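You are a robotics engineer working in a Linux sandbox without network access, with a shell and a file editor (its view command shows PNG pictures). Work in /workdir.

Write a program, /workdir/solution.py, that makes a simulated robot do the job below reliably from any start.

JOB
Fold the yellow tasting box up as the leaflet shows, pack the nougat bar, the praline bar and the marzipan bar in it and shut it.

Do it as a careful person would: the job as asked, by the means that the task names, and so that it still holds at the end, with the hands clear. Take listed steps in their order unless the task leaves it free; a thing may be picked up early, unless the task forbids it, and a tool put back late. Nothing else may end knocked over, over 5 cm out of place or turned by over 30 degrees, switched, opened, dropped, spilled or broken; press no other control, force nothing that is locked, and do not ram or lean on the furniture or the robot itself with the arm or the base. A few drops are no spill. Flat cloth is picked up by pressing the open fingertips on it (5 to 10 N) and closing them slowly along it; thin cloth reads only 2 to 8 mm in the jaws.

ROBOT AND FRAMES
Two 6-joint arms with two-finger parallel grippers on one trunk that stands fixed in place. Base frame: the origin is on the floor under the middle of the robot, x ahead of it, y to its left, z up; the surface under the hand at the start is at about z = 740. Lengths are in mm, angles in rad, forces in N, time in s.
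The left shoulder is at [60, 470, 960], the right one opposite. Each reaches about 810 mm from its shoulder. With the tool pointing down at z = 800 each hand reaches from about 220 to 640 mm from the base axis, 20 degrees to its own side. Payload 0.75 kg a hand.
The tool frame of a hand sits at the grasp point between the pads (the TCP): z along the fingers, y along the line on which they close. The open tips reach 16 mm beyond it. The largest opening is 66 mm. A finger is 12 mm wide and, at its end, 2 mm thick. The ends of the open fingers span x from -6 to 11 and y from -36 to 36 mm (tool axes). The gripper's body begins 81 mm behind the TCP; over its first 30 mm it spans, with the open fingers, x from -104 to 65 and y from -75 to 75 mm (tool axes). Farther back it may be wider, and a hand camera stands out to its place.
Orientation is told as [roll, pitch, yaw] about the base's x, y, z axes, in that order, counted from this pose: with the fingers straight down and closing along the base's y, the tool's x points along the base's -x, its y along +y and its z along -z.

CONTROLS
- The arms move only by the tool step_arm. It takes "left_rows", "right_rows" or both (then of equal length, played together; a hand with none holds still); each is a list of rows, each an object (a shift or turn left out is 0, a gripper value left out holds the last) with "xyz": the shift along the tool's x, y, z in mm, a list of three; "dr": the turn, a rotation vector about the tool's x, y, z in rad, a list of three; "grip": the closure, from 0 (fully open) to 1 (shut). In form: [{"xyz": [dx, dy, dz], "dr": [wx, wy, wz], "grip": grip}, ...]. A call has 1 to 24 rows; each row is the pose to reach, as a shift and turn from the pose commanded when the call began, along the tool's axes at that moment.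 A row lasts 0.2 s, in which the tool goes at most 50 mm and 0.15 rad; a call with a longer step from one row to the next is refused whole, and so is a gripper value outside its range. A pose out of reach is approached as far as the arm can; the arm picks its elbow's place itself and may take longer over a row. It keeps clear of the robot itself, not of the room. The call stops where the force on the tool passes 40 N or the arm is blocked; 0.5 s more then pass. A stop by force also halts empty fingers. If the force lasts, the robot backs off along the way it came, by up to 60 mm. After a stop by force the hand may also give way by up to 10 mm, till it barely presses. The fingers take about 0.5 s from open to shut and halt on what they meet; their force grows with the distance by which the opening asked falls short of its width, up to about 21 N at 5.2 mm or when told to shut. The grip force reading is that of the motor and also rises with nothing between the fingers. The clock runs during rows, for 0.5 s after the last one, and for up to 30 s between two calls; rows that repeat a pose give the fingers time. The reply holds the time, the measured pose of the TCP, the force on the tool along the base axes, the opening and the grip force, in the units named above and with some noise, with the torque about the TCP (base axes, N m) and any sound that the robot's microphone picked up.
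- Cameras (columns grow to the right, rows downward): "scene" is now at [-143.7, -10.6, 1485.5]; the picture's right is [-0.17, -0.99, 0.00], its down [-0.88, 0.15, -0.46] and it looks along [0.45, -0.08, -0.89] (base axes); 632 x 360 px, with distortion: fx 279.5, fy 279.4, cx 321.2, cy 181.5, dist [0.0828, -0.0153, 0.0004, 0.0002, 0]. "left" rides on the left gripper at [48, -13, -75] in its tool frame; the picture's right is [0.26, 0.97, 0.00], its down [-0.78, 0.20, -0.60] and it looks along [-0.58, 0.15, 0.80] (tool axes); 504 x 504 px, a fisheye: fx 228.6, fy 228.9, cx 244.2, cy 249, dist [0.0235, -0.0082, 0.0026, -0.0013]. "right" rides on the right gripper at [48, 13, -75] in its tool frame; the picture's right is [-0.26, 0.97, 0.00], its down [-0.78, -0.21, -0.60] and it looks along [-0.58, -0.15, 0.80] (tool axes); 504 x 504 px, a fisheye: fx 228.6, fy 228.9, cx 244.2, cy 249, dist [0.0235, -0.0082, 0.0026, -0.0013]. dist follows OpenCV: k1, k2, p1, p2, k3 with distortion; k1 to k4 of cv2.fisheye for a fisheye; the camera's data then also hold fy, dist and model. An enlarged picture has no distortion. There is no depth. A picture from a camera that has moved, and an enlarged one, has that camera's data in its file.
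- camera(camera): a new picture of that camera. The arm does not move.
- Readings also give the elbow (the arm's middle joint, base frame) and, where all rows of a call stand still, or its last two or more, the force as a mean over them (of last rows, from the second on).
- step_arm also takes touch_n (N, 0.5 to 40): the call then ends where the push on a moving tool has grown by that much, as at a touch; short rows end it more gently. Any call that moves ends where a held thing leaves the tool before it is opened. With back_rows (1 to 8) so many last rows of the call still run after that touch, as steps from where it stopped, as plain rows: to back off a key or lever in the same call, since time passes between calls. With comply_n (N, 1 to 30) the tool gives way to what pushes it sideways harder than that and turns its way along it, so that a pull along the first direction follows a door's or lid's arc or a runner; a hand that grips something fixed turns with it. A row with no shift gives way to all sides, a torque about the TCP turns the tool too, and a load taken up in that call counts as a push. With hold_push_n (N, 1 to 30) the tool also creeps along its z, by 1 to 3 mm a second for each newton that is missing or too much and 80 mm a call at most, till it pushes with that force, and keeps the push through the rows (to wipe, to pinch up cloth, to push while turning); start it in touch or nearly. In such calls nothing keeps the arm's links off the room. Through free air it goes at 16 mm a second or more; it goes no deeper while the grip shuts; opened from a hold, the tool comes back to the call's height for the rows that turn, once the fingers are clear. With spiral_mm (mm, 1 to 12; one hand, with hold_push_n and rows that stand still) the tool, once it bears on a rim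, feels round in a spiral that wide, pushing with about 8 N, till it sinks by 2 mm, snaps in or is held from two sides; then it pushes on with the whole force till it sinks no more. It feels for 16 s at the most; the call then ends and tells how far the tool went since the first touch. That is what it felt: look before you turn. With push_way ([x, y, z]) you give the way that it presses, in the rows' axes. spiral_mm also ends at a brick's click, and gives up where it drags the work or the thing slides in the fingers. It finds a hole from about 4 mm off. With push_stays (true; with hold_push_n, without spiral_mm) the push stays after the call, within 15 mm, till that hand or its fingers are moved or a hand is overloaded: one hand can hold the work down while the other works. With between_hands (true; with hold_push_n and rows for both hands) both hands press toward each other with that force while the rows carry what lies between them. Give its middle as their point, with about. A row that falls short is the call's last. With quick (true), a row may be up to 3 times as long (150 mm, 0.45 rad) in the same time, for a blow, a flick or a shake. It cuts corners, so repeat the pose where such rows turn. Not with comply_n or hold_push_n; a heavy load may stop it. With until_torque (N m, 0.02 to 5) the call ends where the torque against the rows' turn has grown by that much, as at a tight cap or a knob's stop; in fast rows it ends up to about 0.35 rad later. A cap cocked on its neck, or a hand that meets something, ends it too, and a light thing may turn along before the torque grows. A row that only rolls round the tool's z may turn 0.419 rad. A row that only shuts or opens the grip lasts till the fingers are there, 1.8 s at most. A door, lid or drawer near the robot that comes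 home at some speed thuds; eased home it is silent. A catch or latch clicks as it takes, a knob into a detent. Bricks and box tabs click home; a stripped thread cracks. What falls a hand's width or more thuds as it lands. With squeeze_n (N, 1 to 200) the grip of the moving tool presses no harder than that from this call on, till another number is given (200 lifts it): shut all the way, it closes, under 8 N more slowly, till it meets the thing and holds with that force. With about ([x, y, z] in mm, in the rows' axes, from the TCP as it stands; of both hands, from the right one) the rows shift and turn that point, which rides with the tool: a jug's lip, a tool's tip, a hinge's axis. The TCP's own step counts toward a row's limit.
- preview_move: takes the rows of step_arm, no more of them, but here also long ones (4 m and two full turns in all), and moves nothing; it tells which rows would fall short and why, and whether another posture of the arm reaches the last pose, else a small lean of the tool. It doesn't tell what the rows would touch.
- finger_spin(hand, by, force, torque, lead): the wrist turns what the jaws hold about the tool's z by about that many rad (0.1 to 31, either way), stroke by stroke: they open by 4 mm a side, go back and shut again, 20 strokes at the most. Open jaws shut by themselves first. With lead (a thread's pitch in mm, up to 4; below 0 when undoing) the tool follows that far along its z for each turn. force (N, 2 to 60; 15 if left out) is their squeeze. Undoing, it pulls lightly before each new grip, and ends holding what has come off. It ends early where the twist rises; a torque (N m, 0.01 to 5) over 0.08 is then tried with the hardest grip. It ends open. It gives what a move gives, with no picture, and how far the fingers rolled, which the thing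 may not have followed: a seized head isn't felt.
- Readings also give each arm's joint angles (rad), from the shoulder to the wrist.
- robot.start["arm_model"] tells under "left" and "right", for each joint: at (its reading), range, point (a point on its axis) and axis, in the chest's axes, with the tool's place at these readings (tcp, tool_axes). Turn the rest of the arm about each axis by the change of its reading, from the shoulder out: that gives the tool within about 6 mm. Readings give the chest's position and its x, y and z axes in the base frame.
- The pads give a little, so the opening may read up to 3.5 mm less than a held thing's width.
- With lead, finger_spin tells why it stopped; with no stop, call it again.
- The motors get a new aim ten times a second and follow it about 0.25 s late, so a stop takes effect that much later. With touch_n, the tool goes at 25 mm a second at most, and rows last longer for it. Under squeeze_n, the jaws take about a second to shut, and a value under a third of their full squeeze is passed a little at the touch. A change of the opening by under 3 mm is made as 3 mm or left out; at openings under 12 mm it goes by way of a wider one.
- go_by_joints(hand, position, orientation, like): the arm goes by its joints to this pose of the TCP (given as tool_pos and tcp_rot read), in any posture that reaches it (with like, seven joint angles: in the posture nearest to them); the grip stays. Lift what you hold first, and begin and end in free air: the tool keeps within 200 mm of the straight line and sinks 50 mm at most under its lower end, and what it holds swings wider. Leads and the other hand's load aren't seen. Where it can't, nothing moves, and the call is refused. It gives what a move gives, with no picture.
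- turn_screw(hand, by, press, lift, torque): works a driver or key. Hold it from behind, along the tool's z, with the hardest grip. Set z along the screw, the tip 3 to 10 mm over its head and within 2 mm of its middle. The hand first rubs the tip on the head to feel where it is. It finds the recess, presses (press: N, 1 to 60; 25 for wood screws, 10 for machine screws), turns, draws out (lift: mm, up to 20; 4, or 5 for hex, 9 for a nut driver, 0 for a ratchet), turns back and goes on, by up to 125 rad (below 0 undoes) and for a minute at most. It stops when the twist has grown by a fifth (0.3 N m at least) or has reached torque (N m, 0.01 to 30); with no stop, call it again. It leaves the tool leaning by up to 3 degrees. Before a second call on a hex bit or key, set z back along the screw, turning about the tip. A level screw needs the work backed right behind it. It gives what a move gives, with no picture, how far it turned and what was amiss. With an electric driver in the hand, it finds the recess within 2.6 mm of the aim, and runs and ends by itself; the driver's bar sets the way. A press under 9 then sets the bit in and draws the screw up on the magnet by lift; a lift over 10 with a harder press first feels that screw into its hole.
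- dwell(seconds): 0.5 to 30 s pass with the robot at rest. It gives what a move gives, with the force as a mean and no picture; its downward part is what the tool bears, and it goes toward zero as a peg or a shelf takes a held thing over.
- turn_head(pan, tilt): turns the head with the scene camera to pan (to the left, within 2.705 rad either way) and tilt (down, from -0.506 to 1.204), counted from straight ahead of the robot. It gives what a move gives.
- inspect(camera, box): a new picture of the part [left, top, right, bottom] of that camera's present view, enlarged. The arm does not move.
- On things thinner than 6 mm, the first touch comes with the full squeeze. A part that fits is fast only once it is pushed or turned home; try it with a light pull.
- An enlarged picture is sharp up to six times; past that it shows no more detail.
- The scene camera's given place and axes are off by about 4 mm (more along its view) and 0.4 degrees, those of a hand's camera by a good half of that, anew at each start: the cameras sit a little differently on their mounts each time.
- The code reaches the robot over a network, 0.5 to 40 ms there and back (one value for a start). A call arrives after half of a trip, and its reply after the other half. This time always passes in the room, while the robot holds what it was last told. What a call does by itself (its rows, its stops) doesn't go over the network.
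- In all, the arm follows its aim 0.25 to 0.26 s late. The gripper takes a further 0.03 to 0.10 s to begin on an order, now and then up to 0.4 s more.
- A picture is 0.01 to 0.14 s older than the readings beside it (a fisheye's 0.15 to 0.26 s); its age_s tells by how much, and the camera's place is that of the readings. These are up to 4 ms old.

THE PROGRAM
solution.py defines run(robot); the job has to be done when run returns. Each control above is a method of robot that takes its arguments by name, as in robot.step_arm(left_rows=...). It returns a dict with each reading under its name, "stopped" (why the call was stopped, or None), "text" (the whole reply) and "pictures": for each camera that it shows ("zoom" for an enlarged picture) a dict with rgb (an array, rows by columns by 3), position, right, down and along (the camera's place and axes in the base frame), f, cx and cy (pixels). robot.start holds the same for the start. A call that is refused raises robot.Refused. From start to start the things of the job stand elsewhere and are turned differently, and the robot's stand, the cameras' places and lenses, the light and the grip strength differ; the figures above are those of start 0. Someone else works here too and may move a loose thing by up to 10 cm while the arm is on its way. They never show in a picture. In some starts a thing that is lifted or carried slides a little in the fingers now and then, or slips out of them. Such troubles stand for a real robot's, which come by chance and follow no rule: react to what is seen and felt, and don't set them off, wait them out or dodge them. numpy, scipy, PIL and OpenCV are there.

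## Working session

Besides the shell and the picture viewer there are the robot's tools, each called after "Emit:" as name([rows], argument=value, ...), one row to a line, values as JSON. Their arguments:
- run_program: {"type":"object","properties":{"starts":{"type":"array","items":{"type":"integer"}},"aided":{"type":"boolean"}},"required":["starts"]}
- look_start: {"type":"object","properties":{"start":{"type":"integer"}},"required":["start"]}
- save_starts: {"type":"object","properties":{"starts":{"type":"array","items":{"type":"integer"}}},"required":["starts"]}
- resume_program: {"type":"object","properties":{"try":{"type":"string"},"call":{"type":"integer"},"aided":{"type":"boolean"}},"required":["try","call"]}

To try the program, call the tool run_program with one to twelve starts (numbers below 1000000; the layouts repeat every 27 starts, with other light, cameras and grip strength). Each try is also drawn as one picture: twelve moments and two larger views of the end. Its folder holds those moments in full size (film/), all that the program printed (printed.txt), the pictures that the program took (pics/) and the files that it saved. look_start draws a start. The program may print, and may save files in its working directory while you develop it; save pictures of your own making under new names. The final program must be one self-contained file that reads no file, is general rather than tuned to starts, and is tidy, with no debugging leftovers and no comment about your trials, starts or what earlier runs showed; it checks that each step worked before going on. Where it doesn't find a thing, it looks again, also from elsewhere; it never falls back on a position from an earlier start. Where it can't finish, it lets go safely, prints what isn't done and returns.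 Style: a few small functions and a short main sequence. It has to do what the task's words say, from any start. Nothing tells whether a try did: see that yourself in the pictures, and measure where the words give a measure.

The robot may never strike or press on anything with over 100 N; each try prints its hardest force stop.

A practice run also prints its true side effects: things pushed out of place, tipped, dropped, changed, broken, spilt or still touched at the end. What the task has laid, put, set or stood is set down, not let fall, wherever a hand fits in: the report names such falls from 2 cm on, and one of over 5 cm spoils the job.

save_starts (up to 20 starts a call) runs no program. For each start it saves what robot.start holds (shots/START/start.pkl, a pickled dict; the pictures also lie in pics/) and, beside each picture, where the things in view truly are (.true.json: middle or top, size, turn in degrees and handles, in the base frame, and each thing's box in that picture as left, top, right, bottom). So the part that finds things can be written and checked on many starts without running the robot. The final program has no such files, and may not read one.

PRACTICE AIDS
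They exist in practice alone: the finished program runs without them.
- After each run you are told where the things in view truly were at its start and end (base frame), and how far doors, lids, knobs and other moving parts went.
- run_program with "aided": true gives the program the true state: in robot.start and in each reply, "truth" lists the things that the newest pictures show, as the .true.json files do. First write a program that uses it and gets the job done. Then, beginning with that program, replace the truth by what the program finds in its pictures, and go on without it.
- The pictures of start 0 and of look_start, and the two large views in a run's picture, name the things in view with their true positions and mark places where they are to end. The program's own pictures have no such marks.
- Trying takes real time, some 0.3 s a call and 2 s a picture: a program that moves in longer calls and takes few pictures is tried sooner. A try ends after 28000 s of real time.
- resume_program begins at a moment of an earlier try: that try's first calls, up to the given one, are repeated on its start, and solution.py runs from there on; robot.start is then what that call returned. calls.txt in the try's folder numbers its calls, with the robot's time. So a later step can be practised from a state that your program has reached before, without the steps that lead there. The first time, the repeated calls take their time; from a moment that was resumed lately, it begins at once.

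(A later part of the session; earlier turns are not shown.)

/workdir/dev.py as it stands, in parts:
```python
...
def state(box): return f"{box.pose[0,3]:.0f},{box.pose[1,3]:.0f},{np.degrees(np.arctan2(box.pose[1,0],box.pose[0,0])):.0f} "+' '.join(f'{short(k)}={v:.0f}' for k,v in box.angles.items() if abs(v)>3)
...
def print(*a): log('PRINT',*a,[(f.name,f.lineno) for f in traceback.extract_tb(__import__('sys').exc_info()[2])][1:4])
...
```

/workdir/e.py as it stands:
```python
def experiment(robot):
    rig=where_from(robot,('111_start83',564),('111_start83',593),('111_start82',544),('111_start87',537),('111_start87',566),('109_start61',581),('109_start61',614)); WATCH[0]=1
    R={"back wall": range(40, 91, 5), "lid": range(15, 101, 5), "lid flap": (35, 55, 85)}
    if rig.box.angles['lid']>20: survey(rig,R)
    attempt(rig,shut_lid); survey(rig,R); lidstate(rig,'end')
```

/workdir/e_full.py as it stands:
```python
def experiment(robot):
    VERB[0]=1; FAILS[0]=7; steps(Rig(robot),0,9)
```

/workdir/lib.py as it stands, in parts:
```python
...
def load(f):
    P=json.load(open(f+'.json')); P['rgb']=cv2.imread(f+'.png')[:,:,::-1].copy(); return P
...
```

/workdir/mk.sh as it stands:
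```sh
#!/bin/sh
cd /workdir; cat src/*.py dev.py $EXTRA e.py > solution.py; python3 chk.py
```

```bash
cd /workdir && cat src/g_bars.py; cat dev.py; cat mock.py; cat ls.sh
```

```text
# ---------------------------------------------------------------- the bars

def locate_bar(rig, name):
    """Looks for a bar with the scene camera, then closer, then with the hands' cameras."""
    for y, half in (0, 640), (0, 250), (-350, 330), (350, 330):
        bar = find_bar(scene_view(rig, (450, y, TABLE), half), name)
        if bar is not None:
            return bar
    for arm in rig.right, rig.left:
        for y in 400, 150:
            arm.travel(hand_pose([440, -y * arm.side, 950], -Z, Y), 66, rest=1)
            bar = find_bar(hand_view(arm), name, rise=3)
            park(arm)
            if bar is not None:
                return bar
    raise Trouble(f"the {name} bar is not found")


def plan_carry(rig, bar, goals):
    """The arm, grip and goal with which a bar is carried most upright, or None."""
    leans = [(pitch, roll) for pitch in (0, -12, 12, -24, 24, -36, 36) for roll in (0, -8, 8, -16, 16)]
    for pitch, roll in sorted(leans, key=lambda a: abs(a[0]) + 2.5 * abs(a[1])):
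        plans = []
        for arm in rig.left, rig.right:
            for goal in goals if bar[1, 3] * arm.side < 60 else ():
                for flip in 1, -1:
                    grip = shift(11 * Z) @ spin(X, pitch) @ spin(Y, roll) @ hand_pose(0 * Z, -Z, flip * X)
                    poses = [bar, shift(75 * Z) @ bar, goal] + [shift(45 * Z) @ between(bar, goal, t / 9) for t in range(10)]
                    joints = np.array([solve(arm.side, pose @ grip) for pose in poses])
                    if within_reach(joints):
                        plans.append((np.abs(joints[:, 5]).max() + np.ptp(joints[:, 5]), arm, grip, goal))
        if plans:
            return min(plans, key=lambda plan: plan[0])[1:]
    return None


def carry(arm, pose, speed=80):
    require(28 < arm.gap() < 42, "the bar is not in the hand")
    arm.move(pose, speed=speed, rest=1)


def come_over(arm, name, bar, grip):
    """Brings the hand down to just over a bar, looking at it twice; gives the pose in which it lies."""
    for height in 75, 30:
        arm.move(shift(height * Z) @ bar @ grip, rest=1)
        seen = find_bar(hand_view(arm), name, bar[:2, 3], 30, rise=20)
        require(seen is not None and abs(seen[:3, 0] @ bar[:3, 0]) > 0.95, f"the {name} bar has been moved")
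        bar = seen if seen[:3, 0] @ bar[:3, 0] > 0 else seen @ spin(Z, 180)
    return bar


def draw_nearer(rig, name, bar):
    """Draws a bar that lies too far off to be gripped toward the arm, under lightly pressing fingertips."""
    arm = rig.left if bar[1, 3] > 0 else rig.right
    reach = bar[:3, 3] - [60, -470 * arm.side, TABLE]
    out, slant = unit(reach), np.exp((np.linalg.norm(reach) - 705) / 150)
    grips = [inv(bar) @ hand_pose(bar[:3, 3] + 21 * Z - way * out, slant * np.exp(-way / 150) * out - Z, arm.side * out)
             for way in range(0, 91, 10)]
    arm.travel(shift(75 * Z) @ bar @ grips[0], 0)
    poses = come_over(arm, name, bar, grips[0]) @ grips
    arm.move(poses[0], poses[0], forces=[0 * Z, -3 * Z], speed=25)
    arm.move(*poses[1:], forces=-3 * Z - out, speed=40)


def pick(arm, name, bar, grip, gap=56):
    """Takes a bar gently and lifts it a little; gives the pose in which it lay."""
    arm.travel(shift(75 * Z) @ bar @ grip, 66)
    bar = come_over(arm, name, bar, grip)
    arm.move(shift(14 * Z) @ bar @ grip, bar @ grip, speed=50, gaps=gap)
    arm.settle()
    arm.jaws(0, rows=8, squeeze_n=5)
    carry(arm, shift(26 * Z) @ bar @ grip, 50)
    return bar


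def put_down(arm, pose):
    carry(arm, pose, 40)
    arm.jaws(42, squeeze_n=200)
    arm.rise()


def put_aside(rig, name, bar, spot):
    plan = plan_carry(rig, bar, [spot @ spin(Z, yaw) for yaw in range(0, 360, 30)])
    if not plan:
        return draw_nearer(rig, name, bar)
    arm, grip, goal = plan
    goal = shift(0, 0, pick(arm, name, bar, grip)[2, 3] - TABLE) @ goal @ grip
    carry(arm, shift(26 * Z) @ goal)
    put_down(arm, goal)


def lift_over(arm, beside, place):
    """Carries the bar low to the box's side, looks at the box and takes the bar over the wall."""
    box = arm.rig.box
    carry(arm, box.pose @ shift(23 * Z) @ beside)
    height = arm.pose()[2, 3]
    try:
        look(arm)
    except Trouble:
        put_down(arm, shift(-26 * Z) @ arm.aim())
        raise
    high = box.pose @ shift((47 + max(0, arm.pose()[2, 3] - height)) * Z)
    carry(arm, high @ beside)
    arm.settle()
    carry(arm, high @ place)


def put_in(rig, name, bar, slot):
    """Sets a bar into its place in the box; a far one is first brought nearer."""
    box = rig.box
    plan = plan_carry(rig, bar, [box.pose @ shift(slot, 3, CARD) @ spin(Z, yaw) for yaw in (0, 180)])
    if not plan:
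        near = apply(box.pose, [170 * np.sign(slot or -bar[1, 3]), 0, 0])
        return put_aside(rig, name, bar, free_spot(scene_view(rig), near))
    arm, grip, goal = plan
    place, inside = inv(box.pose) @ goal @ grip, packed(box, bar)
    pick(arm, name, bar, grip, 45 if inside else 56)
    if not inside:
        lift_over(arm, shift(135 * arm.side - slot, 0, 0) @ place, place)
    carry(arm, box.pose @ shift(22 * Z) @ place)
    arm.settle()
    put_down(arm, box.pose @ place)


def packed(box, bar):
    return (np.abs(apply(inv(box.pose) @ bar, BAR)[:, :2] - [0, 3]) < [72, 48]).all()

# ---------------------------------------------------------------- DEV ONLY
import pickle, copy, time, traceback
np.set_printoptions(precision=1,suppress=True,linewidth=200)
_L=open('log.txt','w'); _S={}; _N=[0]; _T0=time.time()
def log(*a): _L.write(f'#{_N[0]} '+' '.join(str(x) for x in a)+'\n'); _L.flush()
_call=Rig.call
def _c(self,control,**k):
    r=_call(self,control,**k); _N[0]+=1
    if r.get('pictures'): self.picsum=int(list(r['pictures'].values())[0]['rgb'].sum())
    if control=='dwell' and 'truth' in self.robot.start: _keep(self); peek(self)
    if 'truth' in r and r.get('pictures'): self.truth=r['truth']
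    for l in r['text'].split('\n'):
        if any(w in l for w in('sound','heard','short','click','clear')): log('TXT',l)
    _keep(self)
    return r
Rig.call=_c
def _keep(rig):
    st={k:v for k,v in rig.__dict__.items() if k not in('robot','left','right','arms','reply','view')}
    if st.get('scene'): st['scene']={k:v for k,v in st['scene'].items() if k!='rgb'}
    if isinstance(st.get('box'),Box): st['box']=dict(st['box'].__dict__)
    _S[_N[0]]=copy.deepcopy((st,[{k:v for k,v in a.__dict__.items() if k!='rig'} for a in(rig.left,rig.right)],{k:v for k,v in rig.reply.items() if k not in('pictures','truth')}))
def mark(rig,tag=''):
    _keep(rig); log('MARK',tag,'t',rig.reply['time_s'],'real',int(time.time()-_T0))
def resume(robot,run,n):
    import glob
    st,arms,reply=pickle.load(open(glob.glob(f'/workdir/runs/{run}*/state.pkl')[0],'rb'))[n]
    rig=Rig.__new__(Rig); rig.lift=0; rig.__dict__.update(st); rig.robot=robot; rig.reply=reply; _N[0]=n
    if isinstance(st.get('box'),dict): rig.box=Box.__new__(Box); rig.box.lid_down=False; rig.box.locked=st['box']['angles']['inner wall']>75; rig.box.__dict__.update(st['box'])
    for nm,d in zip(('left','right'),arms):
        a=Arm.__new__(Arm); a.__dict__.update(d); a.rig=rig; setattr(rig,nm,a); a.__dict__.setdefault('strain',np.zeros(6)); a.__dict__.setdefault('opening',a.gap())
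        if 'unsure' not in d: a.unsure=True; a.friction=FRICTION.copy()
    rig.arms=rig.left,rig.right
    return rig
def truth(rig,tag=''):
    T=getattr(rig,'truth',None) or rig.robot.start.get('truth')
    if T is None: return
    if isinstance(T,dict): T=T['things']
    o=[];A={}
    for t in T:
        n=t['name'].replace('yellow tasting box','').strip()
        if n=='': o.append(f"{t['centre'][0]:.0f},{t['centre'][1]:.0f},{t['yaw']:.0f}"+(f" tilt {t['tilt']}" if t['tilt'] else '')); A['box']=t
        elif 'now' in t:
            A[n]=t['now']
            if abs(t['now'])>1.5: o.append(f"{short(n)}={t['now']:.0f}")
    log('  TRUE',tag,' '.join(o)); return A
def show(arm,B,tag='',part=(0,0,0)):
    log(tag,arm.name,'at',apply(inv(B)@arm.pose(),part),'aim',apply(inv(B)@arm.aim(),part),'gap',arm.gap())
def zoom(rig,p,w=70):
    if not hasattr(rig,'P'): rig.P={k:v for k,v in rig.call('camera',camera='scene')['pictures']['scene'].items() if k!='rgb'}
    P=rig.P; d=np.array(p)-P['position']; z=d@P['along']
    u,v=P['cx']+P['f']*(d@P['right'])/z, P['cy']+P['f']*(d@P['down'])/z
    return rig.call('inspect',camera='scene',box=[u-w,v-w*.57,u+w,v+w*.57])['pictures']['zoom']
_run=run
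def run(robot):
    try: experiment(robot)
    except Exception: log('EXC',[(f.name,f.lineno) for f in traceback.extract_tb(__import__('sys').exc_info()[2])][1:],repr(__import__('sys').exc_info()[1])[:300])
    pickle.dump(_S,open('state.pkl','wb'))

def short(n): return {'right side':'RS','left side':'LS','lid':'lid','lid flap':'flap'}.get(n) or ''.join(w[0] for w in n.split()).upper()
def state(box): return f"{box.pose[0,3]:.0f},{box.pose[1,3]:.0f},{np.degrees(np.arctan2(box.pose[1,0],box.pose[0,0])):.0f} "+' '.join(f'{short(k)}={v:.0f}' for k,v in box.angles.items() if abs(v)>3)
def overlay(view,m):
    im=view.picture['rgb'].copy()
    for p,g in zip(m.pixels,m.good): cv2.circle(im,tuple(int(round(v)) for v in p),1,(0,0,255) if g else (255,0,0),-1)
    cv2.imwrite(f'v{_N[0]:03d}.jpg',im[:,:,::-1])
def adopt(rig):
    A=truth(rig)
    for k,v in A.items():
        if k in rig.box.angles: rig.box.angles[k]=v

def tbars(rig):
    T=rig.truth; T=T['things'] if isinstance(T,dict) else T
    return ' '.join(f"{t['name'][:3]}({t['centre'][0]:.0f},{t['centre'][1]:.0f},{t['centre'][2]:.0f},{t['yaw']:.0f}{',tilt%d'%t['tilt'] if t['tilt'] else ''})" for t in T if 'bar' in t['name'])
def diff(rig):
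    T=getattr(rig,'truth',None)
    if T is None: return state(rig.box)
    T=T['things'] if isinstance(T,dict) else T; o=[]; box=rig.box
    for t in T:
        n=t['name'].replace('yellow tasting box','').strip()
        if n=='': o.append(f"{t['centre'][0]:.0f},{t['centre'][1]:.0f},{t['yaw']:.0f}"+(f" tilt{t['tilt']}" if t['tilt'] else '')+f" d({box.pose[0,3]-t['centre'][0]:.0f},{box.pose[1,3]-t['centre'][1]:.0f},{(np.degrees(np.arctan2(box.pose[1,0],box.pose[0,0]))-t['yaw']+180)%360-180:.0f})")
        elif 'now' in t and n in box.angles:
            a,b=t['now'],box.angles[n]; last=_last.get(n,0)
            if abs(a-b)>6: o.append(f"{short(n)}={a:.0f}/{b:.0f}")
            elif abs(a-last)>3: o.append(f"{short(n)}={a:.0f}")
            else: continue
            _last[n]=a
    return ' '.join(o)
_last={}; _q=[]
_agrees=View.agreement
def _ag(view,box,*a):
    ok=_agrees(view,box,*a); _q.append(f'{100*ok:.0f}%'+'!'*int(ok<0.6)); _q.append(view)
    if ok<0.6: pickle.dump((view.picture,view.pose,dict(box.__dict__)),open(f'bad{_N[0]}.pkl','wb'))
    return ok
View.agreement=_ag
def _flush(rig,tag):
    r=[x for x in _q[::2]]; v=_q[-1] if _q else None; _q.clear()
    if v is not None:
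        try:
            m=v.match(rig.box,3); m.good=m.found&(np.abs(m.misses)<1.5); overlay(v,m)
        except Trouble: pass
    log(tag,*r,diff(rig)); _keep(rig)
_look=look
def look(arm,*a,**k):
    p=arm.pose(); _keep(arm.rig); _S[-_N[0]-1]=_S[_N[0]]
    try: _look(arm,*a,**k)
    finally: _flush(arm.rig,f' look {arm.name[0]} {(arm.pose()-p)[:3,3].round().astype(int).tolist()}'.replace(', ',','))
_survey=survey
def survey(rig,*a):
    try: _survey(rig,*a)
    finally: _flush(rig,' survey')
_attempt=attempt
FAILS=[2]
def attempt(rig,action,*a):
    assert FAILS[0]>0,'too many failures'
    log(action.__name__,*[getattr(x,'name',x) for x in a if not isinstance(x,np.ndarray)]); _near[0]=(999,''); ok=_attempt(rig,action,*a)
    if _near[0][0]<15: log('  peek NEAR',*_near[0])
    FAILS[0]-=not ok
    return ok
_print=print
def print(*a): log('PRINT',*a,[(f.name,f.lineno) for f in traceback.extract_tb(__import__('sys').exc_info()[2])][1:4])
_locate=locate_bar
def locate_bar(rig,name):
    b=_locate(rig,name)
    if name=='nougat' or hasattr(rig,'verbose'): log(' bar',name,b[:2,3].round(),tbars(rig) if hasattr(rig,'truth') else '')
    return b
def peek(rig,tag=''):
    rig.call('camera',camera='scene'); log('  peek',tag,diff(rig))
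def steps(rig,a,b):
    for i in range(a,b): STEPS[i](rig); mark(rig,f'after {i} {STEPS[i].__name__}')
def where_from(robot,*cands):
    """cands: (run, call); picks the one whose time matches"""
    t=robot.start.get('time_s') or float(re.search(r'time_s: ([\d.]+)',robot.start['text'])[1])
    def gap(c):
        return abs(pickle.load(open(f'/workdir/runs/{c[0]}/state.pkl','rb'))[c[1]][2]['time_s']-t)
    return resume(robot,*min(cands,key=gap))

def tip(arm,part=(0,0,0)): return str(apply(inv(arm.rig.box.pose)@arm.pose(),part).round().astype(int).tolist()).replace(' ','')
_hold=hold
def hold(arm,*a,**k): _hold(arm,*a,**k); log('  held',a[:2],tip(arm))
def ftip(f):
    p=apply(inv(f.box.pose)@f.arm.pose(),f.part(f.arm.gap()))-f.origin; q=apply(inv(f.box.pose)@f.arm.aim(),f.part(f.arm.opening))-f.origin
    return f'({p@f.out:.0f},{p[2]:.0f}) aim ({q@f.out:.0f},{q[2]:.0f})'
VERB=[0]
_fm=Finger.move
def _fmove(self,*a,**k):
    _fm(self,*a,**k)
    if VERB[0]: log('   f',ftip(self))
Finger.move=_fmove

def _boxes(g):
    b=[((-20,-75,-126),(20,75,-90)),((20,-30,-125),(65,30,-85)),((-107,-25,-130),(-20,25,-97)),((-122,-25,-172),(-20,25,-130)),((-30,-35,-240),(30,35,-126))]
    for w,t,z0,z1 in (9,6,-20,0),(17,15,-45,-20),(26,24,-90,-45):
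        b+=[((-w,g/2,z0),(w,g/2+t,z1)),((-w,-g/2-t,z0),(w,-g/2,z1))]
    return np.array(b,float)
_G=np.mgrid[0:1:5j,0:1:7j,0:1:3j].reshape(3,-1).T
def clearance(a,ga,b,gb):
    best=(999,'')
    for (p,gp),(q,gq),fl in ((a,ga),(b,gb),1),((b,gb),(a,ga),-1):
        A,B=_boxes(gp),_boxes(gq); P=apply(inv(q)@p,A[:,None,0]+_G*(A[:,None,1]-A[:,None,0]))
        d=np.maximum(B[:,0]-P[:,:,None],P[:,:,None]-B[:,1]); d=(np.linalg.norm(np.maximum(d,0),axis=-1)+np.minimum(d.max(-1),0)).min(1)
        i,j=np.unravel_index(d.argmin(),d.shape); N=['rail','cam','dummy','dummy2','wrist']+['finger']*6
        best=min(best,(int(d.min()),'-'.join([N[i],N[j]][::fl])))
    return best
_play=Rig.play; _near=[(999,'')]
def _p(self,paths,*a,**k):
    for i in range(0,max(len(p) for p in paths.values())+1,2):
        v=[]
        for arm in self.arms:
            q,_,g=paths[arm][min(i,len(paths[arm])-1)] if arm in paths else (arm.goal,0,arm.opening)
            v+=[links(arm.side,q+arm.error)[-1],g]
        if np.linalg.norm(v[0][:3,3]-v[2][:3,3])<320: _near[0]=min(_near[0],(*clearance(*v),_N[0]))
    _play(self,paths,*a,**k)
Rig.play=_p
def lidstate(rig,tag=''):
    rig.call('camera',camera='scene'); T=rig.truth; T=T['things'] if isinstance(T,dict) else T
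    A={t['name'].replace('yellow tasting box','').strip():t for t in T}; b=Box(np.eye(4))
    for k in('back wall','lid','lid flap'): b.angles[k]=_last[k+'_']=A[k]['now'] if k in A else _last.get(k+'_',90)
    e=apply(b.frames()['lid flap'],242*Y); M=inv(rig.box.pose); f=lambda a,p:apply(M@a.pose(),p)[1:].round().astype(int).tolist()
    log(tag,'BW,lid,flap',[round(b.angles[k]) if k in A else None for k in('back wall','lid','lid flap')],'E',e[1:].round().tolist(),'box',A['']['centre'][:2] if '' in A else '',A['']['tilt'] if '' in A else '','up',f(rig.left,-33*Y),'low',f(rig.left,33*Y),np.round(rig.reply['left_ft_force'][1:]).tolist(),'guide',f(rig.right,1.7*Y),np.round(rig.reply['right_ft_force'][1:]).tolist())
_play2=Rig.play; WATCH=[0]
def _pl(rig,*a,**k):
    _play2(rig,*a,**k)
    if WATCH[0] and 'shut_lid' in [f.name for f in traceback.extract_stack()] and rig.left.aim()[2,3]<820: lidstate(rig,'   w')
Rig.play=_pl
"""kinematic smoke test of solution.py: python3 mock.py [start]"""
import sys,os,pickle,copy,inspect,json,types
os.makedirs('/tmp/mock',exist_ok=True); src=open('/workdir/solution.py').read(); os.chdir('/tmp/mock')
exec(compile(src,'solution.py','exec'))
k=sys.argv[1] if len(sys.argv)>1 else '2'
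RES=dict(fold_side=lambda l:{l['name']:82},pry_front=lambda l:{'wall top':20},start_back=lambda l:{'back wall':18},bend_on_lid=lambda l:{l['name']:l['top']*.58})
POSES=[]
class Mock:
    class Refused(Exception): pass
    def __init__(s):
        s.start=pickle.load(open(f'/workdir/shots/{k}/start.pkl','rb')); s.r={a:b for a,b in s.start.items() if a!='pictures'}; s.r['text']=''
        s.cmd={}; s.mount={}; s.held=None; s.thick={}
        for n in 'left','right':
            s.cmd[n]=s.tcp(n); s.mount[n]=inv(s.cmd[n])@camera_pose(s.start['pictures'][n]); sd=1 if n=='right' else -1
            s.cmd[n]=links(sd,solve(sd,s.cmd[n]@shift(TIP))+FRICTION.mean(0))[-1]@shift(-TIP)
        T=json.load(open(f'/workdir/shots/{k}/pics/000_scene.true.json')); T=T['things'] if isinstance(T,dict) else T
        s.bars={'nougat':on_table(412,-315,-68),'praline':on_table(576,-235,72),'marzipan':on_table(358,284,-5)}
        for t in T:
            if t['name']=='yellow tasting box': s.box=Box(on_table(*t['centre'][:2],t['yaw']))
            if t['name'].endswith('bar'): s.bars[t['name'].split()[0]]=on_table(*t['centre'][:2],t['yaw'])
        s.scene=dict(s.start['pictures']['scene'],position=np.array([-130.8,0,1498.9]),right=-Y,down=np.array([-.7843,0,-.6204]),along=np.array([.6204,0,-.7843]))
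    def tcp(s,n):
        m=shift(s.r[n+'_tool_pos']); m[:3,:3]=Rotation.from_euler('xyz',s.r[n+'_tcp_rot']).as_matrix()*[-1,1,-1]; return m
    def stack(s): return {f.function:f.frame.f_locals for f in inspect.stack(0)}
    def go(s,n,m):
        s.cmd[n]=m; sd=1 if n=='right' else -1; m=links(sd,solve(sd,m@shift(TIP))-FRICTION.mean(0))[-1]; st=s.stack()
        if 'play' in st: a=getattr(st['play']['self'],n); m=links(sd,a.goal)[-1]
        m=m@shift(-TIP); s.r[n+'_tool_pos']=m[:3,3].tolist(); s.r[n+'_tcp_rot']=Rotation.from_matrix(m[:3,:3]*[-1,1,-1]).as_euler('xyz').tolist()
    def step_arm(s,**kw):
        st=s.stack(); json.dumps(kw)
        for n in 'left','right':
            if n+'_rows' in kw:
                rows=kw[n+'_rows']; assert len(rows)<=24; POSES.extend((n,st['attempt']['action'].__name__ if 'attempt' in st else '',s.cmd[n]@shift(r['xyz'])@turn(r['dr'])@shift(TIP),r['grip']) for r in rows); r=rows[-1]; s.go(n,s.cmd[n]@shift(r['xyz'])@turn(r['dr'])); g=66*(1-r['grip'])
                if g>1: s.thick[n]=None
                elif s.thick.get(n) is None:
                    s.thick[n]=0 if 'approach' in st else next((v for f,v in dict(fold_ear=3,bend_inner_wall=3,roll_front=8,take_box=9,pick=35).items() if f in st),0)
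                    if 'pick' in st: s.held=n,st['pick']['name'],inv(s.tcp(n))@s.bars[st['pick']['name']]
                s.r[n+'_finger_gap']=g if g>1 else s.thick[n]
                if s.held and s.held[0]==n:
                    s.bars[s.held[1]]=s.tcp(n)@s.held[2]
                    if g>1: s.held=None
        s.r['time_s']+=.5+.2*len(rows)
        for f in RES:
            if f in st: s.later=RES[f](st[f])
        if 'rig' in st.get('attempt',{}): s.rig=st['attempt']['rig']
        return dict(s.r,pictures={},text='heard: click, click' if 'lock_front' in st and 'press' in st and 'hold' not in st else '')
    def go_by_joints(s,hand,position,orientation,like):
        m=shift(position); m[:3,:3]=Rotation.from_euler('xyz',orientation).as_matrix()*[-1,1,-1]; s.go(hand,m); return s.dwell()
    def dwell(s,**k): return dict(s.r,pictures={})
    turn_head=dwell
    def render(s,P):
        if getattr(s,'rig',None):
            s.box=copy.deepcopy(s.rig.box); s.rig=None
            for n in 'left side','right side':
                if 50<s.box.angles[n]<80: s.box.angles[n]=80
            if 'survey' in s.stack(): s.box.angles.update(s.__dict__.pop('later',{}))
        im=np.full(P['rgb'].shape,140,np.uint8); V=inv(camera_pose(P)); polys=[]
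        for fr,(_,o) in zip(s.box.frames().values(),PANELS.values()):
            c=np.column_stack([o,np.full(len(o),1.5)]); p=apply(V@fr,np.linspace(c,np.roll(c,-1,0),8,endpoint=False,axis=1).reshape(-1,3))
            cv2.fillPoly(im,[np.int32(project(P,p)*16)],(190,160,30),cv2.LINE_8,4)
        pts,tn,ins,pn=s.box.visible_edges(P['position'])
        for a,t,i in zip(pts,tn,ins): cv2.line(im,*[tuple(int(v*16) for v in project(P,apply(V,a+(a-i)*.8+e*t))) for e in(-2,2)],(140,130,120),1,cv2.LINE_8,4)
        for n,b in s.bars.items(): cv2.fillPoly(im,[cv2.convexHull(np.int32(project(P,apply(V@b,BAR))*16))],(150*np.exp(1.2*np.array(WRAPPERS[n]))).tolist(),cv2.LINE_8,4)
        return dict(P,rgb=im)
    def camera(s,camera):
        P=s.scene
        if camera!='scene': 
            if 'hand_view' not in s.stack():
                m=s.tcp(camera)@s.mount[camera]; return dict(text='',pictures={camera:dict(s.start['pictures'][camera],position=m[:3,3],right=m[:3,0],down=m[:3,1],along=m[:3,2])})
            m=s.tcp(camera)@(shift(TIP)@s.stack()['hand_view']['arm'].mount); P=dict(s.start['pictures'][camera],position=m[:3,3],right=m[:3,0],down=m[:3,1],along=m[:3,2])
        return dict(text='',pictures={camera:s.render(P)})
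    def inspect(s,camera,box):
        z=632/(box[2]-box[0]); P={a:b for a,b in s.scene.items() if a not in('dist','fy','model')}
        return dict(text='',pictures={'zoom':s.render(dict(P,f=P['f']*z,cx=(P['cx']-box[0])*z,cy=(P['cy']-(box[1]+box[3])/2)*z+180))})
R=Mock()
if 'steps' in globals():
    def experiment(robot): VERB[0]=1; FAILS[0]=7; steps(Rig(robot),0,len(STEPS))
run(R); pickle.dump(POSES,open('/workdir/poses.pkl','wb'))
if 'steps' in globals(): os.system("grep -E 'EXC|PRINT' log.txt | cut -c1-300 | head; grep MARK log.txt | tail -1")
for r in "$@"; do echo == $r; cut -d' ' -f2- runs/$r*/log.txt | tr -d ',' | sed 's/\.0\b//g; s/BWlidflap//; s/  */ /g' | uniq | cut -c1-200; done
```

```bash
cd /workdir && cp e_full.py e.py; ./mk.sh; time python3 mock.py; tail -30 /tmp/mock/log.txt | cut -c1-200
```

```text
#639 EXC [('experiment', 77), ('steps', 1703), ('shut', 1556), ('persist', 1470)] Trouble('shut_lid has failed four times')
#480 MARK after 7 fill t 688.9000000000011 real 31
#482  look r [0,1,-2] 90% 362,-4,-89 FW=89 WT=88 IW=91 BW=39 lid=15 flap=43 RS=89 RFE=89 RBE=93 RLW=81 LS=89 LFE=89 LBE=99 LLW=90
#491  survey 91% 385,-55,-0 FW=89 WT=88 IW=91 BW=38 lid=16 flap=43 RS=89 RFE=89 RBE=93 RLW=80 LS=89 LFE=89 LBE=99 LLW=89
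#491 shut_lid
#494  look r [3,0,3] 95% 386,-54,0 FW=89 WT=88 IW=91 BW=37 lid=17 flap=43 RS=89 RFE=89 RBE=94 RLW=76 LS=89 LFE=89 LBE=101 LLW=89
#498  look l [1,-1,0] 82% 385,-54,0 FW=89 WT=88 IW=91 BW=38 lid=17 flap=43 RS=89 RFE=89 RBE=94 RLW=76 LS=89 LFE=89 LBE=102 LLW=91
#506  look r [-2,-1,-1] 96% 384,-56,0 FW=89 WT=88 IW=91 BW=90 lid=61 flap=43 RS=89 RFE=89 RBE=94 RLW=76 LS=89 LFE=89 LBE=102 LLW=88
#508  look r [-1,-1,0] 86% 383,-57,0 FW=89 WT=88 IW=91 BW=90 lid=62 flap=42 RS=89 RFE=89 RBE=94 RLW=76 LS=89 LFE=89 LBE=102 LLW=85
#525  survey 53%! 383,-57,0 FW=89 WT=88 IW=91 BW=95 lid=84 flap=57 RS=89 RFE=89 RBE=94 RLW=76 LS=89 LFE=89 LBE=102 LLW=85
#525 shut_lid
#528  look r [3,-1,-2] 85% 383,-58,1 FW=89 WT=88 IW=91 BW=99 lid=81 flap=55 RS=89 RFE=89 RBE=94 RLW=76 LS=89 LFE=89 LBE=102 LLW=85
#532  look l [-2,-3,4] 81% 91% 384,-66,1 FW=89 WT=88 IW=91 BW=98 lid=81 flap=55 RS=89 RFE=89 RBE=92 RLW=76 LS=89 LFE=89 LBE=101 LLW=86
#540  look r [-3,1,1] 90% 383,-67,2 FW=89 WT=88 IW=91 BW=91 lid=60 flap=58 RS=89 RFE=89 RBE=92 RLW=76 LS=89 LFE=89 LBE=101 LLW=85
#542  look r [-1,-1,0] 88% 381,-69,2 FW=89 WT=88 IW=91 BW=90 lid=60 flap=58 RS=89 RFE=89 RBE=92 RLW=76 LS=89 LFE=89 LBE=101 LLW=83
#559  survey 53%! 381,-69,2 FW=89 WT=88 IW=91 BW=94 lid=84 flap=56 RS=89 RFE=89 RBE=92 RLW=76 LS=89 LFE=89 LBE=101 LLW=84
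#559 slide
#562  look r [-4,5,0] 75% 81% 74% 76% 77% 383,-70,2 FW=89 WT=88 IW=91 BW=94 lid=83 flap=59 RS=89 RFE=89 RBE=92 RLW=76 LS=89 LFE=89 LBE=101 LLW=84
#571  survey 78% 385,-55,0 FW=89 WT=88 IW=91 BW=94 lid=83 flap=61 RS=89 RFE=89 RBE=92 RLW=76 LS=89 LFE=89 LBE=101 LLW=84
#571 shut_lid
#574  look r [5,-4,-2] 85% 384,-55,1 FW=89 WT=88 IW=91 BW=102 lid=77 flap=59 RS=89 RFE=89 RBE=92 RLW=76 LS=89 LFE=89 LBE=101 LLW=84
#578  look l [1,4,-3] 93% 385,-56,1 FW=89 WT=88 IW=91 BW=101 lid=78 flap=59 RS=89 RFE=89 RBE=91 RLW=76 LS=89 LFE=89 LBE=101 LLW=85
#586  look r [-4,0,0] 92% 384,-57,1 FW=89 WT=88 IW=91 BW=91 lid=60 flap=62 RS=89 RFE=89 RBE=91 RLW=76 LS=89 LFE=89 LBE=101 LLW=86
#588  look r [-1,-1,0] 87% 383,-58,1 FW=89 WT=88 IW=91 BW=90 lid=61 flap=61 RS=89 RFE=89 RBE=91 RLW=76 LS=89 LFE=89 LBE=101 LLW=83
#605  survey 52%! 383,-58,1 FW=89 WT=88 IW=91 BW=95 lid=84 flap=56 RS=89 RFE=89 RBE=91 RLW=76 LS=89 LFE=89 LBE=101 LLW=84
#605 shut_lid
#608  look r [4,-2,-2] 88% 383,-58,2 FW=89 WT=88 IW=91 BW=101 lid=79 flap=56 RS=89 RFE=89 RBE=91 RLW=76 LS=89 LFE=89 LBE=101 LLW=84
#612  look l [0,1,0] 94% 383,-59,2 FW=89 WT=88 IW=91 BW=100 lid=79 flap=56 RS=89 RFE=89 RBE=89 RLW=76 LS=89 LFE=89 LBE=101 LLW=85
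#620  look r [-4,1,0] 94% 383,-60,2 FW=89 WT=88 IW=91 BW=91 lid=60 flap=59 RS=89 RFE=89 RBE=89 RLW=76 LS=89 LFE=89 LBE=101 LLW=84
#622  look r [-1,-1,0] 89% 382,-61,2 FW=89 WT=88 IW=91 BW=90 lid=61 flap=59 RS=89 RFE=89 RBE=89 RLW=76 LS=89 LFE=89 LBE=101 LLW=82
#639  survey 53%! 382,-61,2 FW=89 WT=88 IW=91 BW=94 lid=84 flap=56 RS=89 RFE=89 RBE=89 RLW=76 LS=89 LFE=89 LBE=101 LLW=83
#639 EXC [('experiment', 77), ('steps', 1703), ('shut', 1556), ('persist', 1470)] Trouble('shut_lid has failed four times')
real	0m53.011s
user	0m51.667s
sys	0m0.543s
```

```bash
cd /workdir && ls runs/111_start111*; grep -nE "put_in|put_aside|bar |PRINT|TXT" runs/111_start111*/log.txt | cut -c1-220; cat tr.py
```

```text
bad385.pkl
bad419.pkl
calls.txt
film
film.png
log.txt
pics
printed.txt
solution.py
state.pkl
v020.jpg
v025.jpg
v027.jpg
v033.jpg
v035.jpg
v037.jpg
v043.jpg
v048.jpg
v053.jpg
v068.jpg
v086.jpg
v088.jpg
v093.jpg
v114.jpg
v116.jpg
v121.jpg
v131.jpg
v133.jpg
v137.jpg
v147.jpg
v149.jpg
v154.jpg
v164.jpg
v166.jpg
v170.jpg
v180.jpg
v182.jpg
v191.jpg
v193.jpg
v198.jpg
v215.jpg
v217.jpg
v221.jpg
v229.jpg
v232.jpg
v234.jpg
v238.jpg
v253.jpg
v266.jpg
v271.jpg
v283.jpg
v286.jpg
v290.jpg
v303.jpg
v307.jpg
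v315.jpg
v332.jpg
v334.jpg
v338.jpg
v341.jpg
v352.jpg
v355.jpg
v363.jpg
v387.jpg
v390.jpg
v398.jpg
v421.jpg
v438.jpg
v451.jpg
v466.jpg
v479.jpg
v491.jpg
v505.jpg
v517.jpg
v524.jpg
v536.jpg
v539.jpg
v543.jpg
v546.jpg
v553.jpg
v565.jpg
3:#21  bar nougat [ 435. -300.] nou(436,-302,750,-175) pra(579,-334,750,95) mar(396,315,750,-136)
12:#44  bar nougat [ 436. -300.] nou(436,-302,750,-175) pra(579,-334,750,95) mar(396,315,750,-136)
91:#260 TXT heard: click, click
94:#267  bar nougat [ 436. -300.] nou(436,-302,750,-175) pra(579,-334,750,95) mar(396,315,750,-136)
139:#422  bar nougat [ 436. -300.] nou(436,-302,750,-175) pra(579,-334,750,95) mar(398,203,747,-134)
140:#424 put_in praline 45
141:#429 PRINT put_in: the praline bar has been moved [('put_in', 1388), ('pick', 1339), ('come_over', 1318)]
143:#439  bar nougat [ 436. -300.] nou(436,-302,750,-175) pra(546,-401,750,92) mar(398,203,747,-134)
144:#441 put_in praline 45
147:#467  bar nougat [ 436. -300.] nou(436,-302,750,-175) pra(372,-54,753,92) mar(398,203,747,-134)
148:#469 put_in nougat 0
151:#493  bar nougat [370.  -5.] nou(371,-8,753,-88) pra(371,-56,753,92) mar(398,203,747,-134)
152:#495 put_in marzipan -45
155:#519  bar nougat [372. -14.] nou(373,-17,753,-84) pra(372,-55,753,92) mar(366,36,750,-87)
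from lib import *
def tr(run,a,b,arms='lr',box=False):
    S=pickle.load(open(glob.glob(f'runs/{run}*/state.pkl')[0],'rb'))
    for n in range(a,b):
        r=FakeRig(run,n); M=inv(r.box.pose) if box else shift(0,0,-740)
        print(n,r.reply['time_s'],*[f"{x.name[0]} {(M@x.pose())[:3,3]} aim {(M@x.aim())[:3,3]} g{x.gap():.0f} F{np.round(r.reply[x.name+'_ft_force'])}" for x in (r.left,r.right) if x.name[0] in arms],(r.reply['stopped'] or '')[:30])
if __name__=='__main__':
    tr(sys.argv[1],int(sys.argv[2]),int(sys.argv[3]),sys.argv[4],len(sys.argv)>5)
```

```bash
cd /workdir && cat src/e_find.py; cat runs/111_start111/printed.txt | tail -5; sed -n 94,104p runs/111_start111/log.txt | cut -c1-200
```

```text
# ---------------------------------------------------------------- finding things

MIDDLE = np.array([0, 50, 0])  # of the flat blank, in the box's frame
BAR = np.array([(x, y, z) for x in (-17.3, 17.3) for y in (-31.3, 31.3) for z in (0.7, 19.3)])  # the rounded corners
WRAPPERS = {"nougat": (-0.8, -0.42, 0), "praline": (0, -0.8, -0.62), "marzipan": (-0.45, 0, -0.1)}  # log colours


def on_table(x, y, degrees=0):
    return shift(x, y, TABLE) @ spin(Z, degrees)


def scene_view(rig, point=(450, 0, TABLE), half=640):
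    """An enlarged scene picture that shows `half` mm to either side of a point."""
    local = apply(inv(camera_pose(rig.scene)), point)
    middle, size = project(rig.scene, local), np.array([1, 0.6]) * half * rig.scene["f"] / local[2]
    picture = rig.call("inspect", camera="scene", box=[*(middle - size), *(middle + size)])["pictures"]["zoom"]
    return View(picture, shift(rig.lift * Z) @ camera_pose(picture))


def hand_view(arm):
    view = View(arm.rig.call("camera", camera=arm.name)["pictures"][arm.name], arm.pose() @ arm.mount)
    for side in 1, -1:
        corners = view.pixels(apply(arm.pose(), (FINGER + arm.gap() / 2 * Y) * [1, side, 1]))
        view.hidden |= (cv2.fillPoly(np.uint8(view.hidden), [cv2.convexHull(np.int32(corners))], 1) > 0) & ~view.card
    return view


def search_box(view, box, ranges=None):
    """Tries the box all over the table, folded as it may be, and leaves it as it fits the picture best."""
    cover = cv2.blur(np.float32(view.card + 0.4 * view.hidden), (7, 7))
    places = np.mgrid[250:680:14, -350:350:14, TABLE:TABLE + 1].reshape(3, -1).T
    shapes = [(lid_down, box.angles) for lid_down in {False, box.angles["back wall"] > 20 > box.angles["lid"]}]
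    for share in (0.1, 0.25, 0.4, 0.65, 0.9) if ranges else ():
        shapes.append((False, {**box.angles, **{name: r[int(share * len(r))] for name, r in ranges.items()}}))
    last, expected, fits = box.pose, box.angles, []
    for box.lid_down, box.angles in shapes:
        points, tries = apply(inv(box.pose), box.outlines()[0][::8]) - MIDDLE, [(1, last)]
        for yaw in range(0, 360, 8):
            scores = sample(cover, view.pixels(places[:, None] + apply(spin(Z, yaw), points))).mean(1)
            tries.append((scores.max(), shift(places[scores.argmax()]) @ spin(Z, yaw) @ shift(-MIDDLE)))
        for _, box.pose in sorted(tries, key=lambda t: -t[0])[:8]:
            fit_box(view, box, slip=20)
            doubt = 1 + 0.4 * (box.pose[:3, 0] @ last[:3, 0] < 0) + 0.3 * (box.angles is not expected)
            fits.append((view.misfit(box) * doubt, box.pose, box.lid_down, box.angles))
    _, box.pose, box.lid_down, box.angles = min(fits, key=lambda f: f[0])


def measure(view, box, ranges):
    """Tries the named creases at all the given angles and leaves them where they fit the picture best."""
    moving = MOVES[:, [NAMES.index(name) - 1 for name in ranges]].any(1)
    expected = np.array([box.angles[name] for name in ranges])

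    def cost(angles):
        box.angles.update(zip(ranges, angles))
        m = view.match(box, view.blur + 1)
        own, good = moving[m.panels] & ~m.covered, m.found & (np.abs(m.misses) < view.blur)
        return (view.misfit(box) / 12 - (own & good).sum() + 0.3 * (own & ~good).sum()
                + 0.05 * np.abs(angles - expected).sum())

    box.angles.update(zip(ranges, min(product(*ranges.values()), key=cost)))


def survey(rig, ranges=None):
    """Finds the box with the scene camera and measures the named creases. The flat blank tells the camera's height."""
    box, pose, angles = rig.box, rig.box.pose, dict(rig.box.angles)
    for demand in 0.45, 0.45, 0.15:
        points = box.outlines()[0]
        view = scene_view(rig, (points.min(0) + points.max(0)) / 2 - 15 * X, 320)
        height = view.pose[2, 3]
        fit_box(view, box, slip=10, rise=6 if max(box.angles.values()) < 1 else 0.01)
        if ranges:
            measure(view, box, ranges)
        fit_box(view, box, bend=box.play(), reaches=(12, 8, 5, 3, 3))
        if view.agreement(box) > demand:
            rig.lift += view.pose[2, 3] - height
            return
        box.pose, box.angles = pose, dict(angles)
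        search_box(scene_view(rig), box, ranges)
    raise Trouble("the box is not found")


def look(arm, slip=4.0, ranges=None):
    """Corrects the hand's place against the box by the hand's own camera, and measures the named creases.

    A fit may catch on a neighbouring edge, so a poor one is begun again from a little aside.
    """
    box, view = arm.rig.box, hand_view(arm)
    error, pose, angles = arm.error, box.pose, box.angles
    fits = [(0.45, error, pose, dict(angles))]
    if ranges:
        fit_box(view, box, arm, slip)
        measure(view, box, ranges)
    for nudge in 0 * X, -7 * Y, -7 * X, 7 * Y, 7 * X:
        arm.error, box.pose, box.angles = error, shift(nudge) @ pose, dict(angles)
        view.pose = arm.pose() @ arm.mount
        fit_box(view, box, arm, slip, box.play(), reaches=(30, 20, 12, 8, 5, 3, 3))
        fits.append((view.agreement(box) - 0.06 * nudge.any(), arm.error, box.pose, box.angles))
        if fits[-1][0] > 0.82:
            break
    agreement, arm.error, box.pose, box.angles = max(fits, key=lambda fit: fit[0])
    require(agreement > 0.45, "the box is not as it was")


def fit_bar(view, outline, rise):
    """The bar whose shape fits an outline in the picture, and by how many mm it misses it.

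    `rise` tells how far in mm the camera's height may be off.
    """
    ways = np.array([(np.cos(a), np.sin(a)) for a in np.arange(16) * np.pi / 8]).T
    seen = (outline @ ways).max(0)
    scale = 50 / (seen[:8] + seen[8:]).mean()

    def pose(p):
        return shift(0, 0, p[3]) @ on_table(*p[:3])

    def misses(p):
        return np.r_[((view.pixels(apply(pose(p), BAR)) @ ways).max(0) - seen) * scale, p[3] / rise]

    start = least_squares(lambda p: view.pixels([*p, TABLE + 10]) - outline.mean(0), view.pose[:2, 3] + 1).x
    best = min((least_squares(misses, [*start, yaw, 0]) for yaw in (0, 60, 120)), key=lambda fit: fit.cost)
    return pose(best.x), np.sqrt(best.cost / 8)


def find_bar(view, name, near=(450, 0), within=560, rise=0.1):
    """The pose of a bar that the picture shows near a place, or None."""
    table = np.median(view.rgb[~view.hidden & (view.yellow < 0.45)], 0) + 1
    hue = np.log(view.rgb * table.mean() / table + 12)
    hue, wrapper = hue - hue.mean(2, keepdims=True), WRAPPERS[name] - np.mean(WRAPPERS[name])
    along = hue @ unit(wrapper)
    mask = fill_gaps((along > 0.3 * np.linalg.norm(wrapper)) & (along > 0.8 * np.linalg.norm(hue, axis=2)), 5)
    blobs = cv2.findContours(np.uint8(mask), cv2.RETR_EXTERNAL, cv2.CHAIN_APPROX_NONE)[0]
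    fits = [fit_bar(view, blob[:, 0], rise) for blob in sorted(blobs, key=len)[-8:] if len(blob) > 40]
    fits = [(miss, pose) for pose, miss in fits if miss < 3.5 and np.linalg.norm(pose[:2, 3] - near) < within]
    return min(fits, key=lambda f: f[0])[1] if fits else None


def in_the_way(x, y):
    """Whether the box or the hands will pass low over a point of the table."""
    return ((abs(y) < 130) | (abs(y) < 205) & (x < 590) | (np.hypot(x - 420, y) < 225)
            | (abs(x - 385) < 45) & (y > -240) & (y < 275))


def free_spot(view, near, barred=lambda x, y: False):
    """A place on bare table for a bar, in easy reach and not far from `near`."""
    x, y, z = np.mgrid[250:750:4, -620:620:4, TABLE:TABLE + 1][..., 0]
    logs = np.log(sample(view.picture["rgb"], view.pixels(np.stack([x, y, z], -1))).astype(np.float32) + 12)
    slope = cv2.morphologyEx(cv2.blur(logs, (3, 3)), cv2.MORPH_GRADIENT, np.ones((3, 3))).mean(2)
    plain = slope < max(0.05, 3 * np.median(slope))
    patches = cv2.connectedComponents(np.uint8(plain), connectivity=4)[1]
    table = patches == np.bincount(patches[plain & (abs(y) < 400) & (x < 650)]).argmax()
    room = 4 * cv2.distanceTransform(np.pad(np.uint8(table & (barred(x, y) == 0)), 1), cv2.DIST_L2, 5)[1:-1, 1:-1]
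    room[(np.hypot(x - 60, abs(y) - 470) > 550) | (near[1] * np.sign(y) < -80)] = 0
    best = np.argmax(10 * np.minimum(room, 70) - np.hypot(x - near[0], y - near[1]))
    require(room.flat[best] > 35, "there is no room to put a bar down")
    return on_table(x.flat[best], y.flat[best])
#267  bar nougat [ 436. -300.] nou(436,-302,750,-175) pra(579,-334,750,95) mar(396,315,750,-136)
#269 slide
#271  look r [3,-1,0] 0.01 427,10,-86 d(-5,3,-1) WT=87 IW=92
#283  survey 0.03 392,-58,0 d(-3,3,0)
#283 raise_back
#286  look r [-2,1,0] 0.01 392,-58,0 d(-4,2,-1)
#290  look l [2,4,-2] 0.02 392,-58,-1 d(-5,0,1) IW=97
#303  survey 0.04 391,-56,-1 d(-4,3,0) WT=82/88 lid=5
#303 MARK after 5 fold_back t 531.0 real 634
#303 bend_on_lid left lid flap 95 (0, 162) 90
#307  look r [2,-1,1] 0.00 391,-56,-1 d(-4,3,0) BW=39 WT=82/88
```

```bash
cd /workdir && cat > t45.py <<'E'
from lib import *
run=sys.argv[1]; nm=sys.argv[2]
S=pickle.load(open(glob.glob(f'runs/{run}*/state.pkl')[0],'rb'))
last=None
for n in sorted(k for k in S if k>=0):
    T=S[n][0].get('truth')
    if T is None: continue
    T=T['things'] if isinstance(T,dict) else T
    for t in T:
        if nm in t['name']:
            s=(np.round(t['centre']).tolist(),round(t['yaw']),t['tilt'],t.get('size'))
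            if s!=last: print(n,s); last=s
E
python3 t45.py 111_start111 marz; python3 tr.py 111_start111 289 300 l; cat lib.py | head -40
```

```text
13 ([396.0, 315.0, 750.0], -136, 0, [36.0, 64.0, 20.0])
303 ([398.0, 273.0, 750.0], -136, 0, [36.0, 64.0, 20.0])
315 ([400.0, 200.0, 752.0], -136, 17, [36.0, 64.0, 20.0])
327 ([398.0, 203.0, 747.0], -134, 0, [36.0, 64.0, 20.0])
505 ([369.0, 127.0, 780.0], -87, 1, [36.0, 64.0, 20.0])
517 ([366.0, 36.0, 750.0], -87, 0, [36.0, 64.0, 20.0])
536 ([348.0, -58.0, 750.0], -1, 0, [36.0, 64.0, 20.0])
543 ([344.0, -58.0, 750.0], 0, 0, [36.0, 64.0, 20.0])
553 ([344.0, -59.0, 750.0], 0, 0, [36.0, 64.0, 20.0])
289 503.8 l [390.8 214.4  89.1] aim [390.1 214.   90. ] g0 F[-8.  3.  4.] 
290 503.8 l [392.6 218.5  87.4] aim [391.9 218.1  88.3] g0 F[-8.  3.  4.] 
291 505.1 l [392.6 217.9  87.4] aim [391.9 218.1  88.3] g0 F[-6.  3.  4.] 
292 507.2 l [390.4 160.5  21.2] aim [387.7 160.1  20. ] g0 F[-5.  6.  9.] 
293 508.4 l [390.6 160.   21.1] aim [387.7 160.1  20. ] g0 F[-7.  5.  9.] 
294 509.5 l [390.5 159.8  21. ] aim [387.7 160.1  20. ] g0 F[-5.  4.  8.] 
295 510.5 l [390.6 159.8  20.9] aim [387.7 160.1  20. ] g0 F[-5.  4.  8.] 
296 515.4 l [381.6  -2.3 109.8] aim [387.3   3.5 109.7] g0 F[-6.  7.  4.] 
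297 519.2 l [389.2 181.6 121.4] aim [387.8 182.1 120. ] g0 F[ 8. -5. -7.] 
298 521.0 l [389.  182.6 122. ] aim [387.8 182.1 120. ] g0 F[ 8. -5. -7.] 
299 522.3 l [389.  182.6 122. ] aim [387.8 182.1 120. ] g0 F[ 8. -5. -6.] 
import glob,json,pickle,sys,copy,time
for _f in sorted(glob.glob('/workdir/src/*.py')): exec(compile(open(_f).read(),_f,'exec'))
np.set_printoptions(precision=1,suppress=True,linewidth=200)
def load(f):
    P=json.load(open(f+'.json')); P['rgb']=cv2.imread(f+'.png')[:,:,::-1].copy(); return P
def draw(view,m,s=1):
    im=cv2.resize(view.picture['rgb'],None,fx=s,fy=s)
    for p,g in zip(m.pixels,m.good): cv2.circle(im,tuple(int(round(v)) for v in (p+.5)*s-.5),1,(0,0,255) if g else (255,0,0),-1)
    return im
def save(ims,cols=2,name='m.png'):
    h=max(i.shape[0] for i in ims); w=max(i.shape[1] for i in ims)
    ims=[np.pad(i,((0,h-i.shape[0]),(0,w-i.shape[1]),(0,0))) for i in ims]; ims+=[ims[0]*0]*(-len(ims)%cols)
    cv2.imwrite(name,np.vstack([np.hstack(ims[i:i+cols]) for i in range(0,len(ims),cols)])[:,:,::-1])
def ang(box): return {k:round(v,1) for k,v in box.angles.items() if abs(v)>1.5}
def where(m): return np.array([m[0,3],m[1,3],np.degrees(np.arctan2(m[1,0],m[0,0]))])
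class FakeRig:
    def __init__(s,run,n):
        st,arms,s.reply=pickle.load(open(glob.glob(f'/workdir/runs/{run}*/state.pkl')[0],'rb'))[n]
        s.__dict__.update(st)
        if isinstance(st.get('box'),dict): s.box=Box.__new__(Box); s.box.lid_down=False; s.box.locked=st['box']['angles']['inner wall']>75; s.box.__dict__.update(st['box'])
        for nm,d in zip(('left','right'),arms):
            a=Arm.__new__(Arm); a.__dict__.update(d); a.rig=s; setattr(s,nm,a)
def picture(run,n,_c={}):
    d=glob.glob(f'/workdir/runs/{run}*')[0]
    if d not in _c: _c[d]={int(cv2.imread(f).sum()):f[:-4] for f in glob.glob(d+'/pics/*.png')}
    return load(_c[d][FakeRig(run,n).picsum])
def true_angles(r):
    T=r.truth; T=T['things'] if isinstance(T,dict) else T
    return {t['name'].replace('yellow tasting box','').strip():t['now'] for t in T if 'now' in t}
def looks(d,acts,kind):
    act=None
    for l in open(d+'/log.txt'):
        w=l.split()
        if len(w)>1 and not l.split(' ',1)[1].startswith(' ') and w[1] not in('TXT','PRINT','MARK'): act=w[1]
        if act in acts and ' '.join(w[1:3]).startswith(kind): yield int(w[0][1:]),act
```

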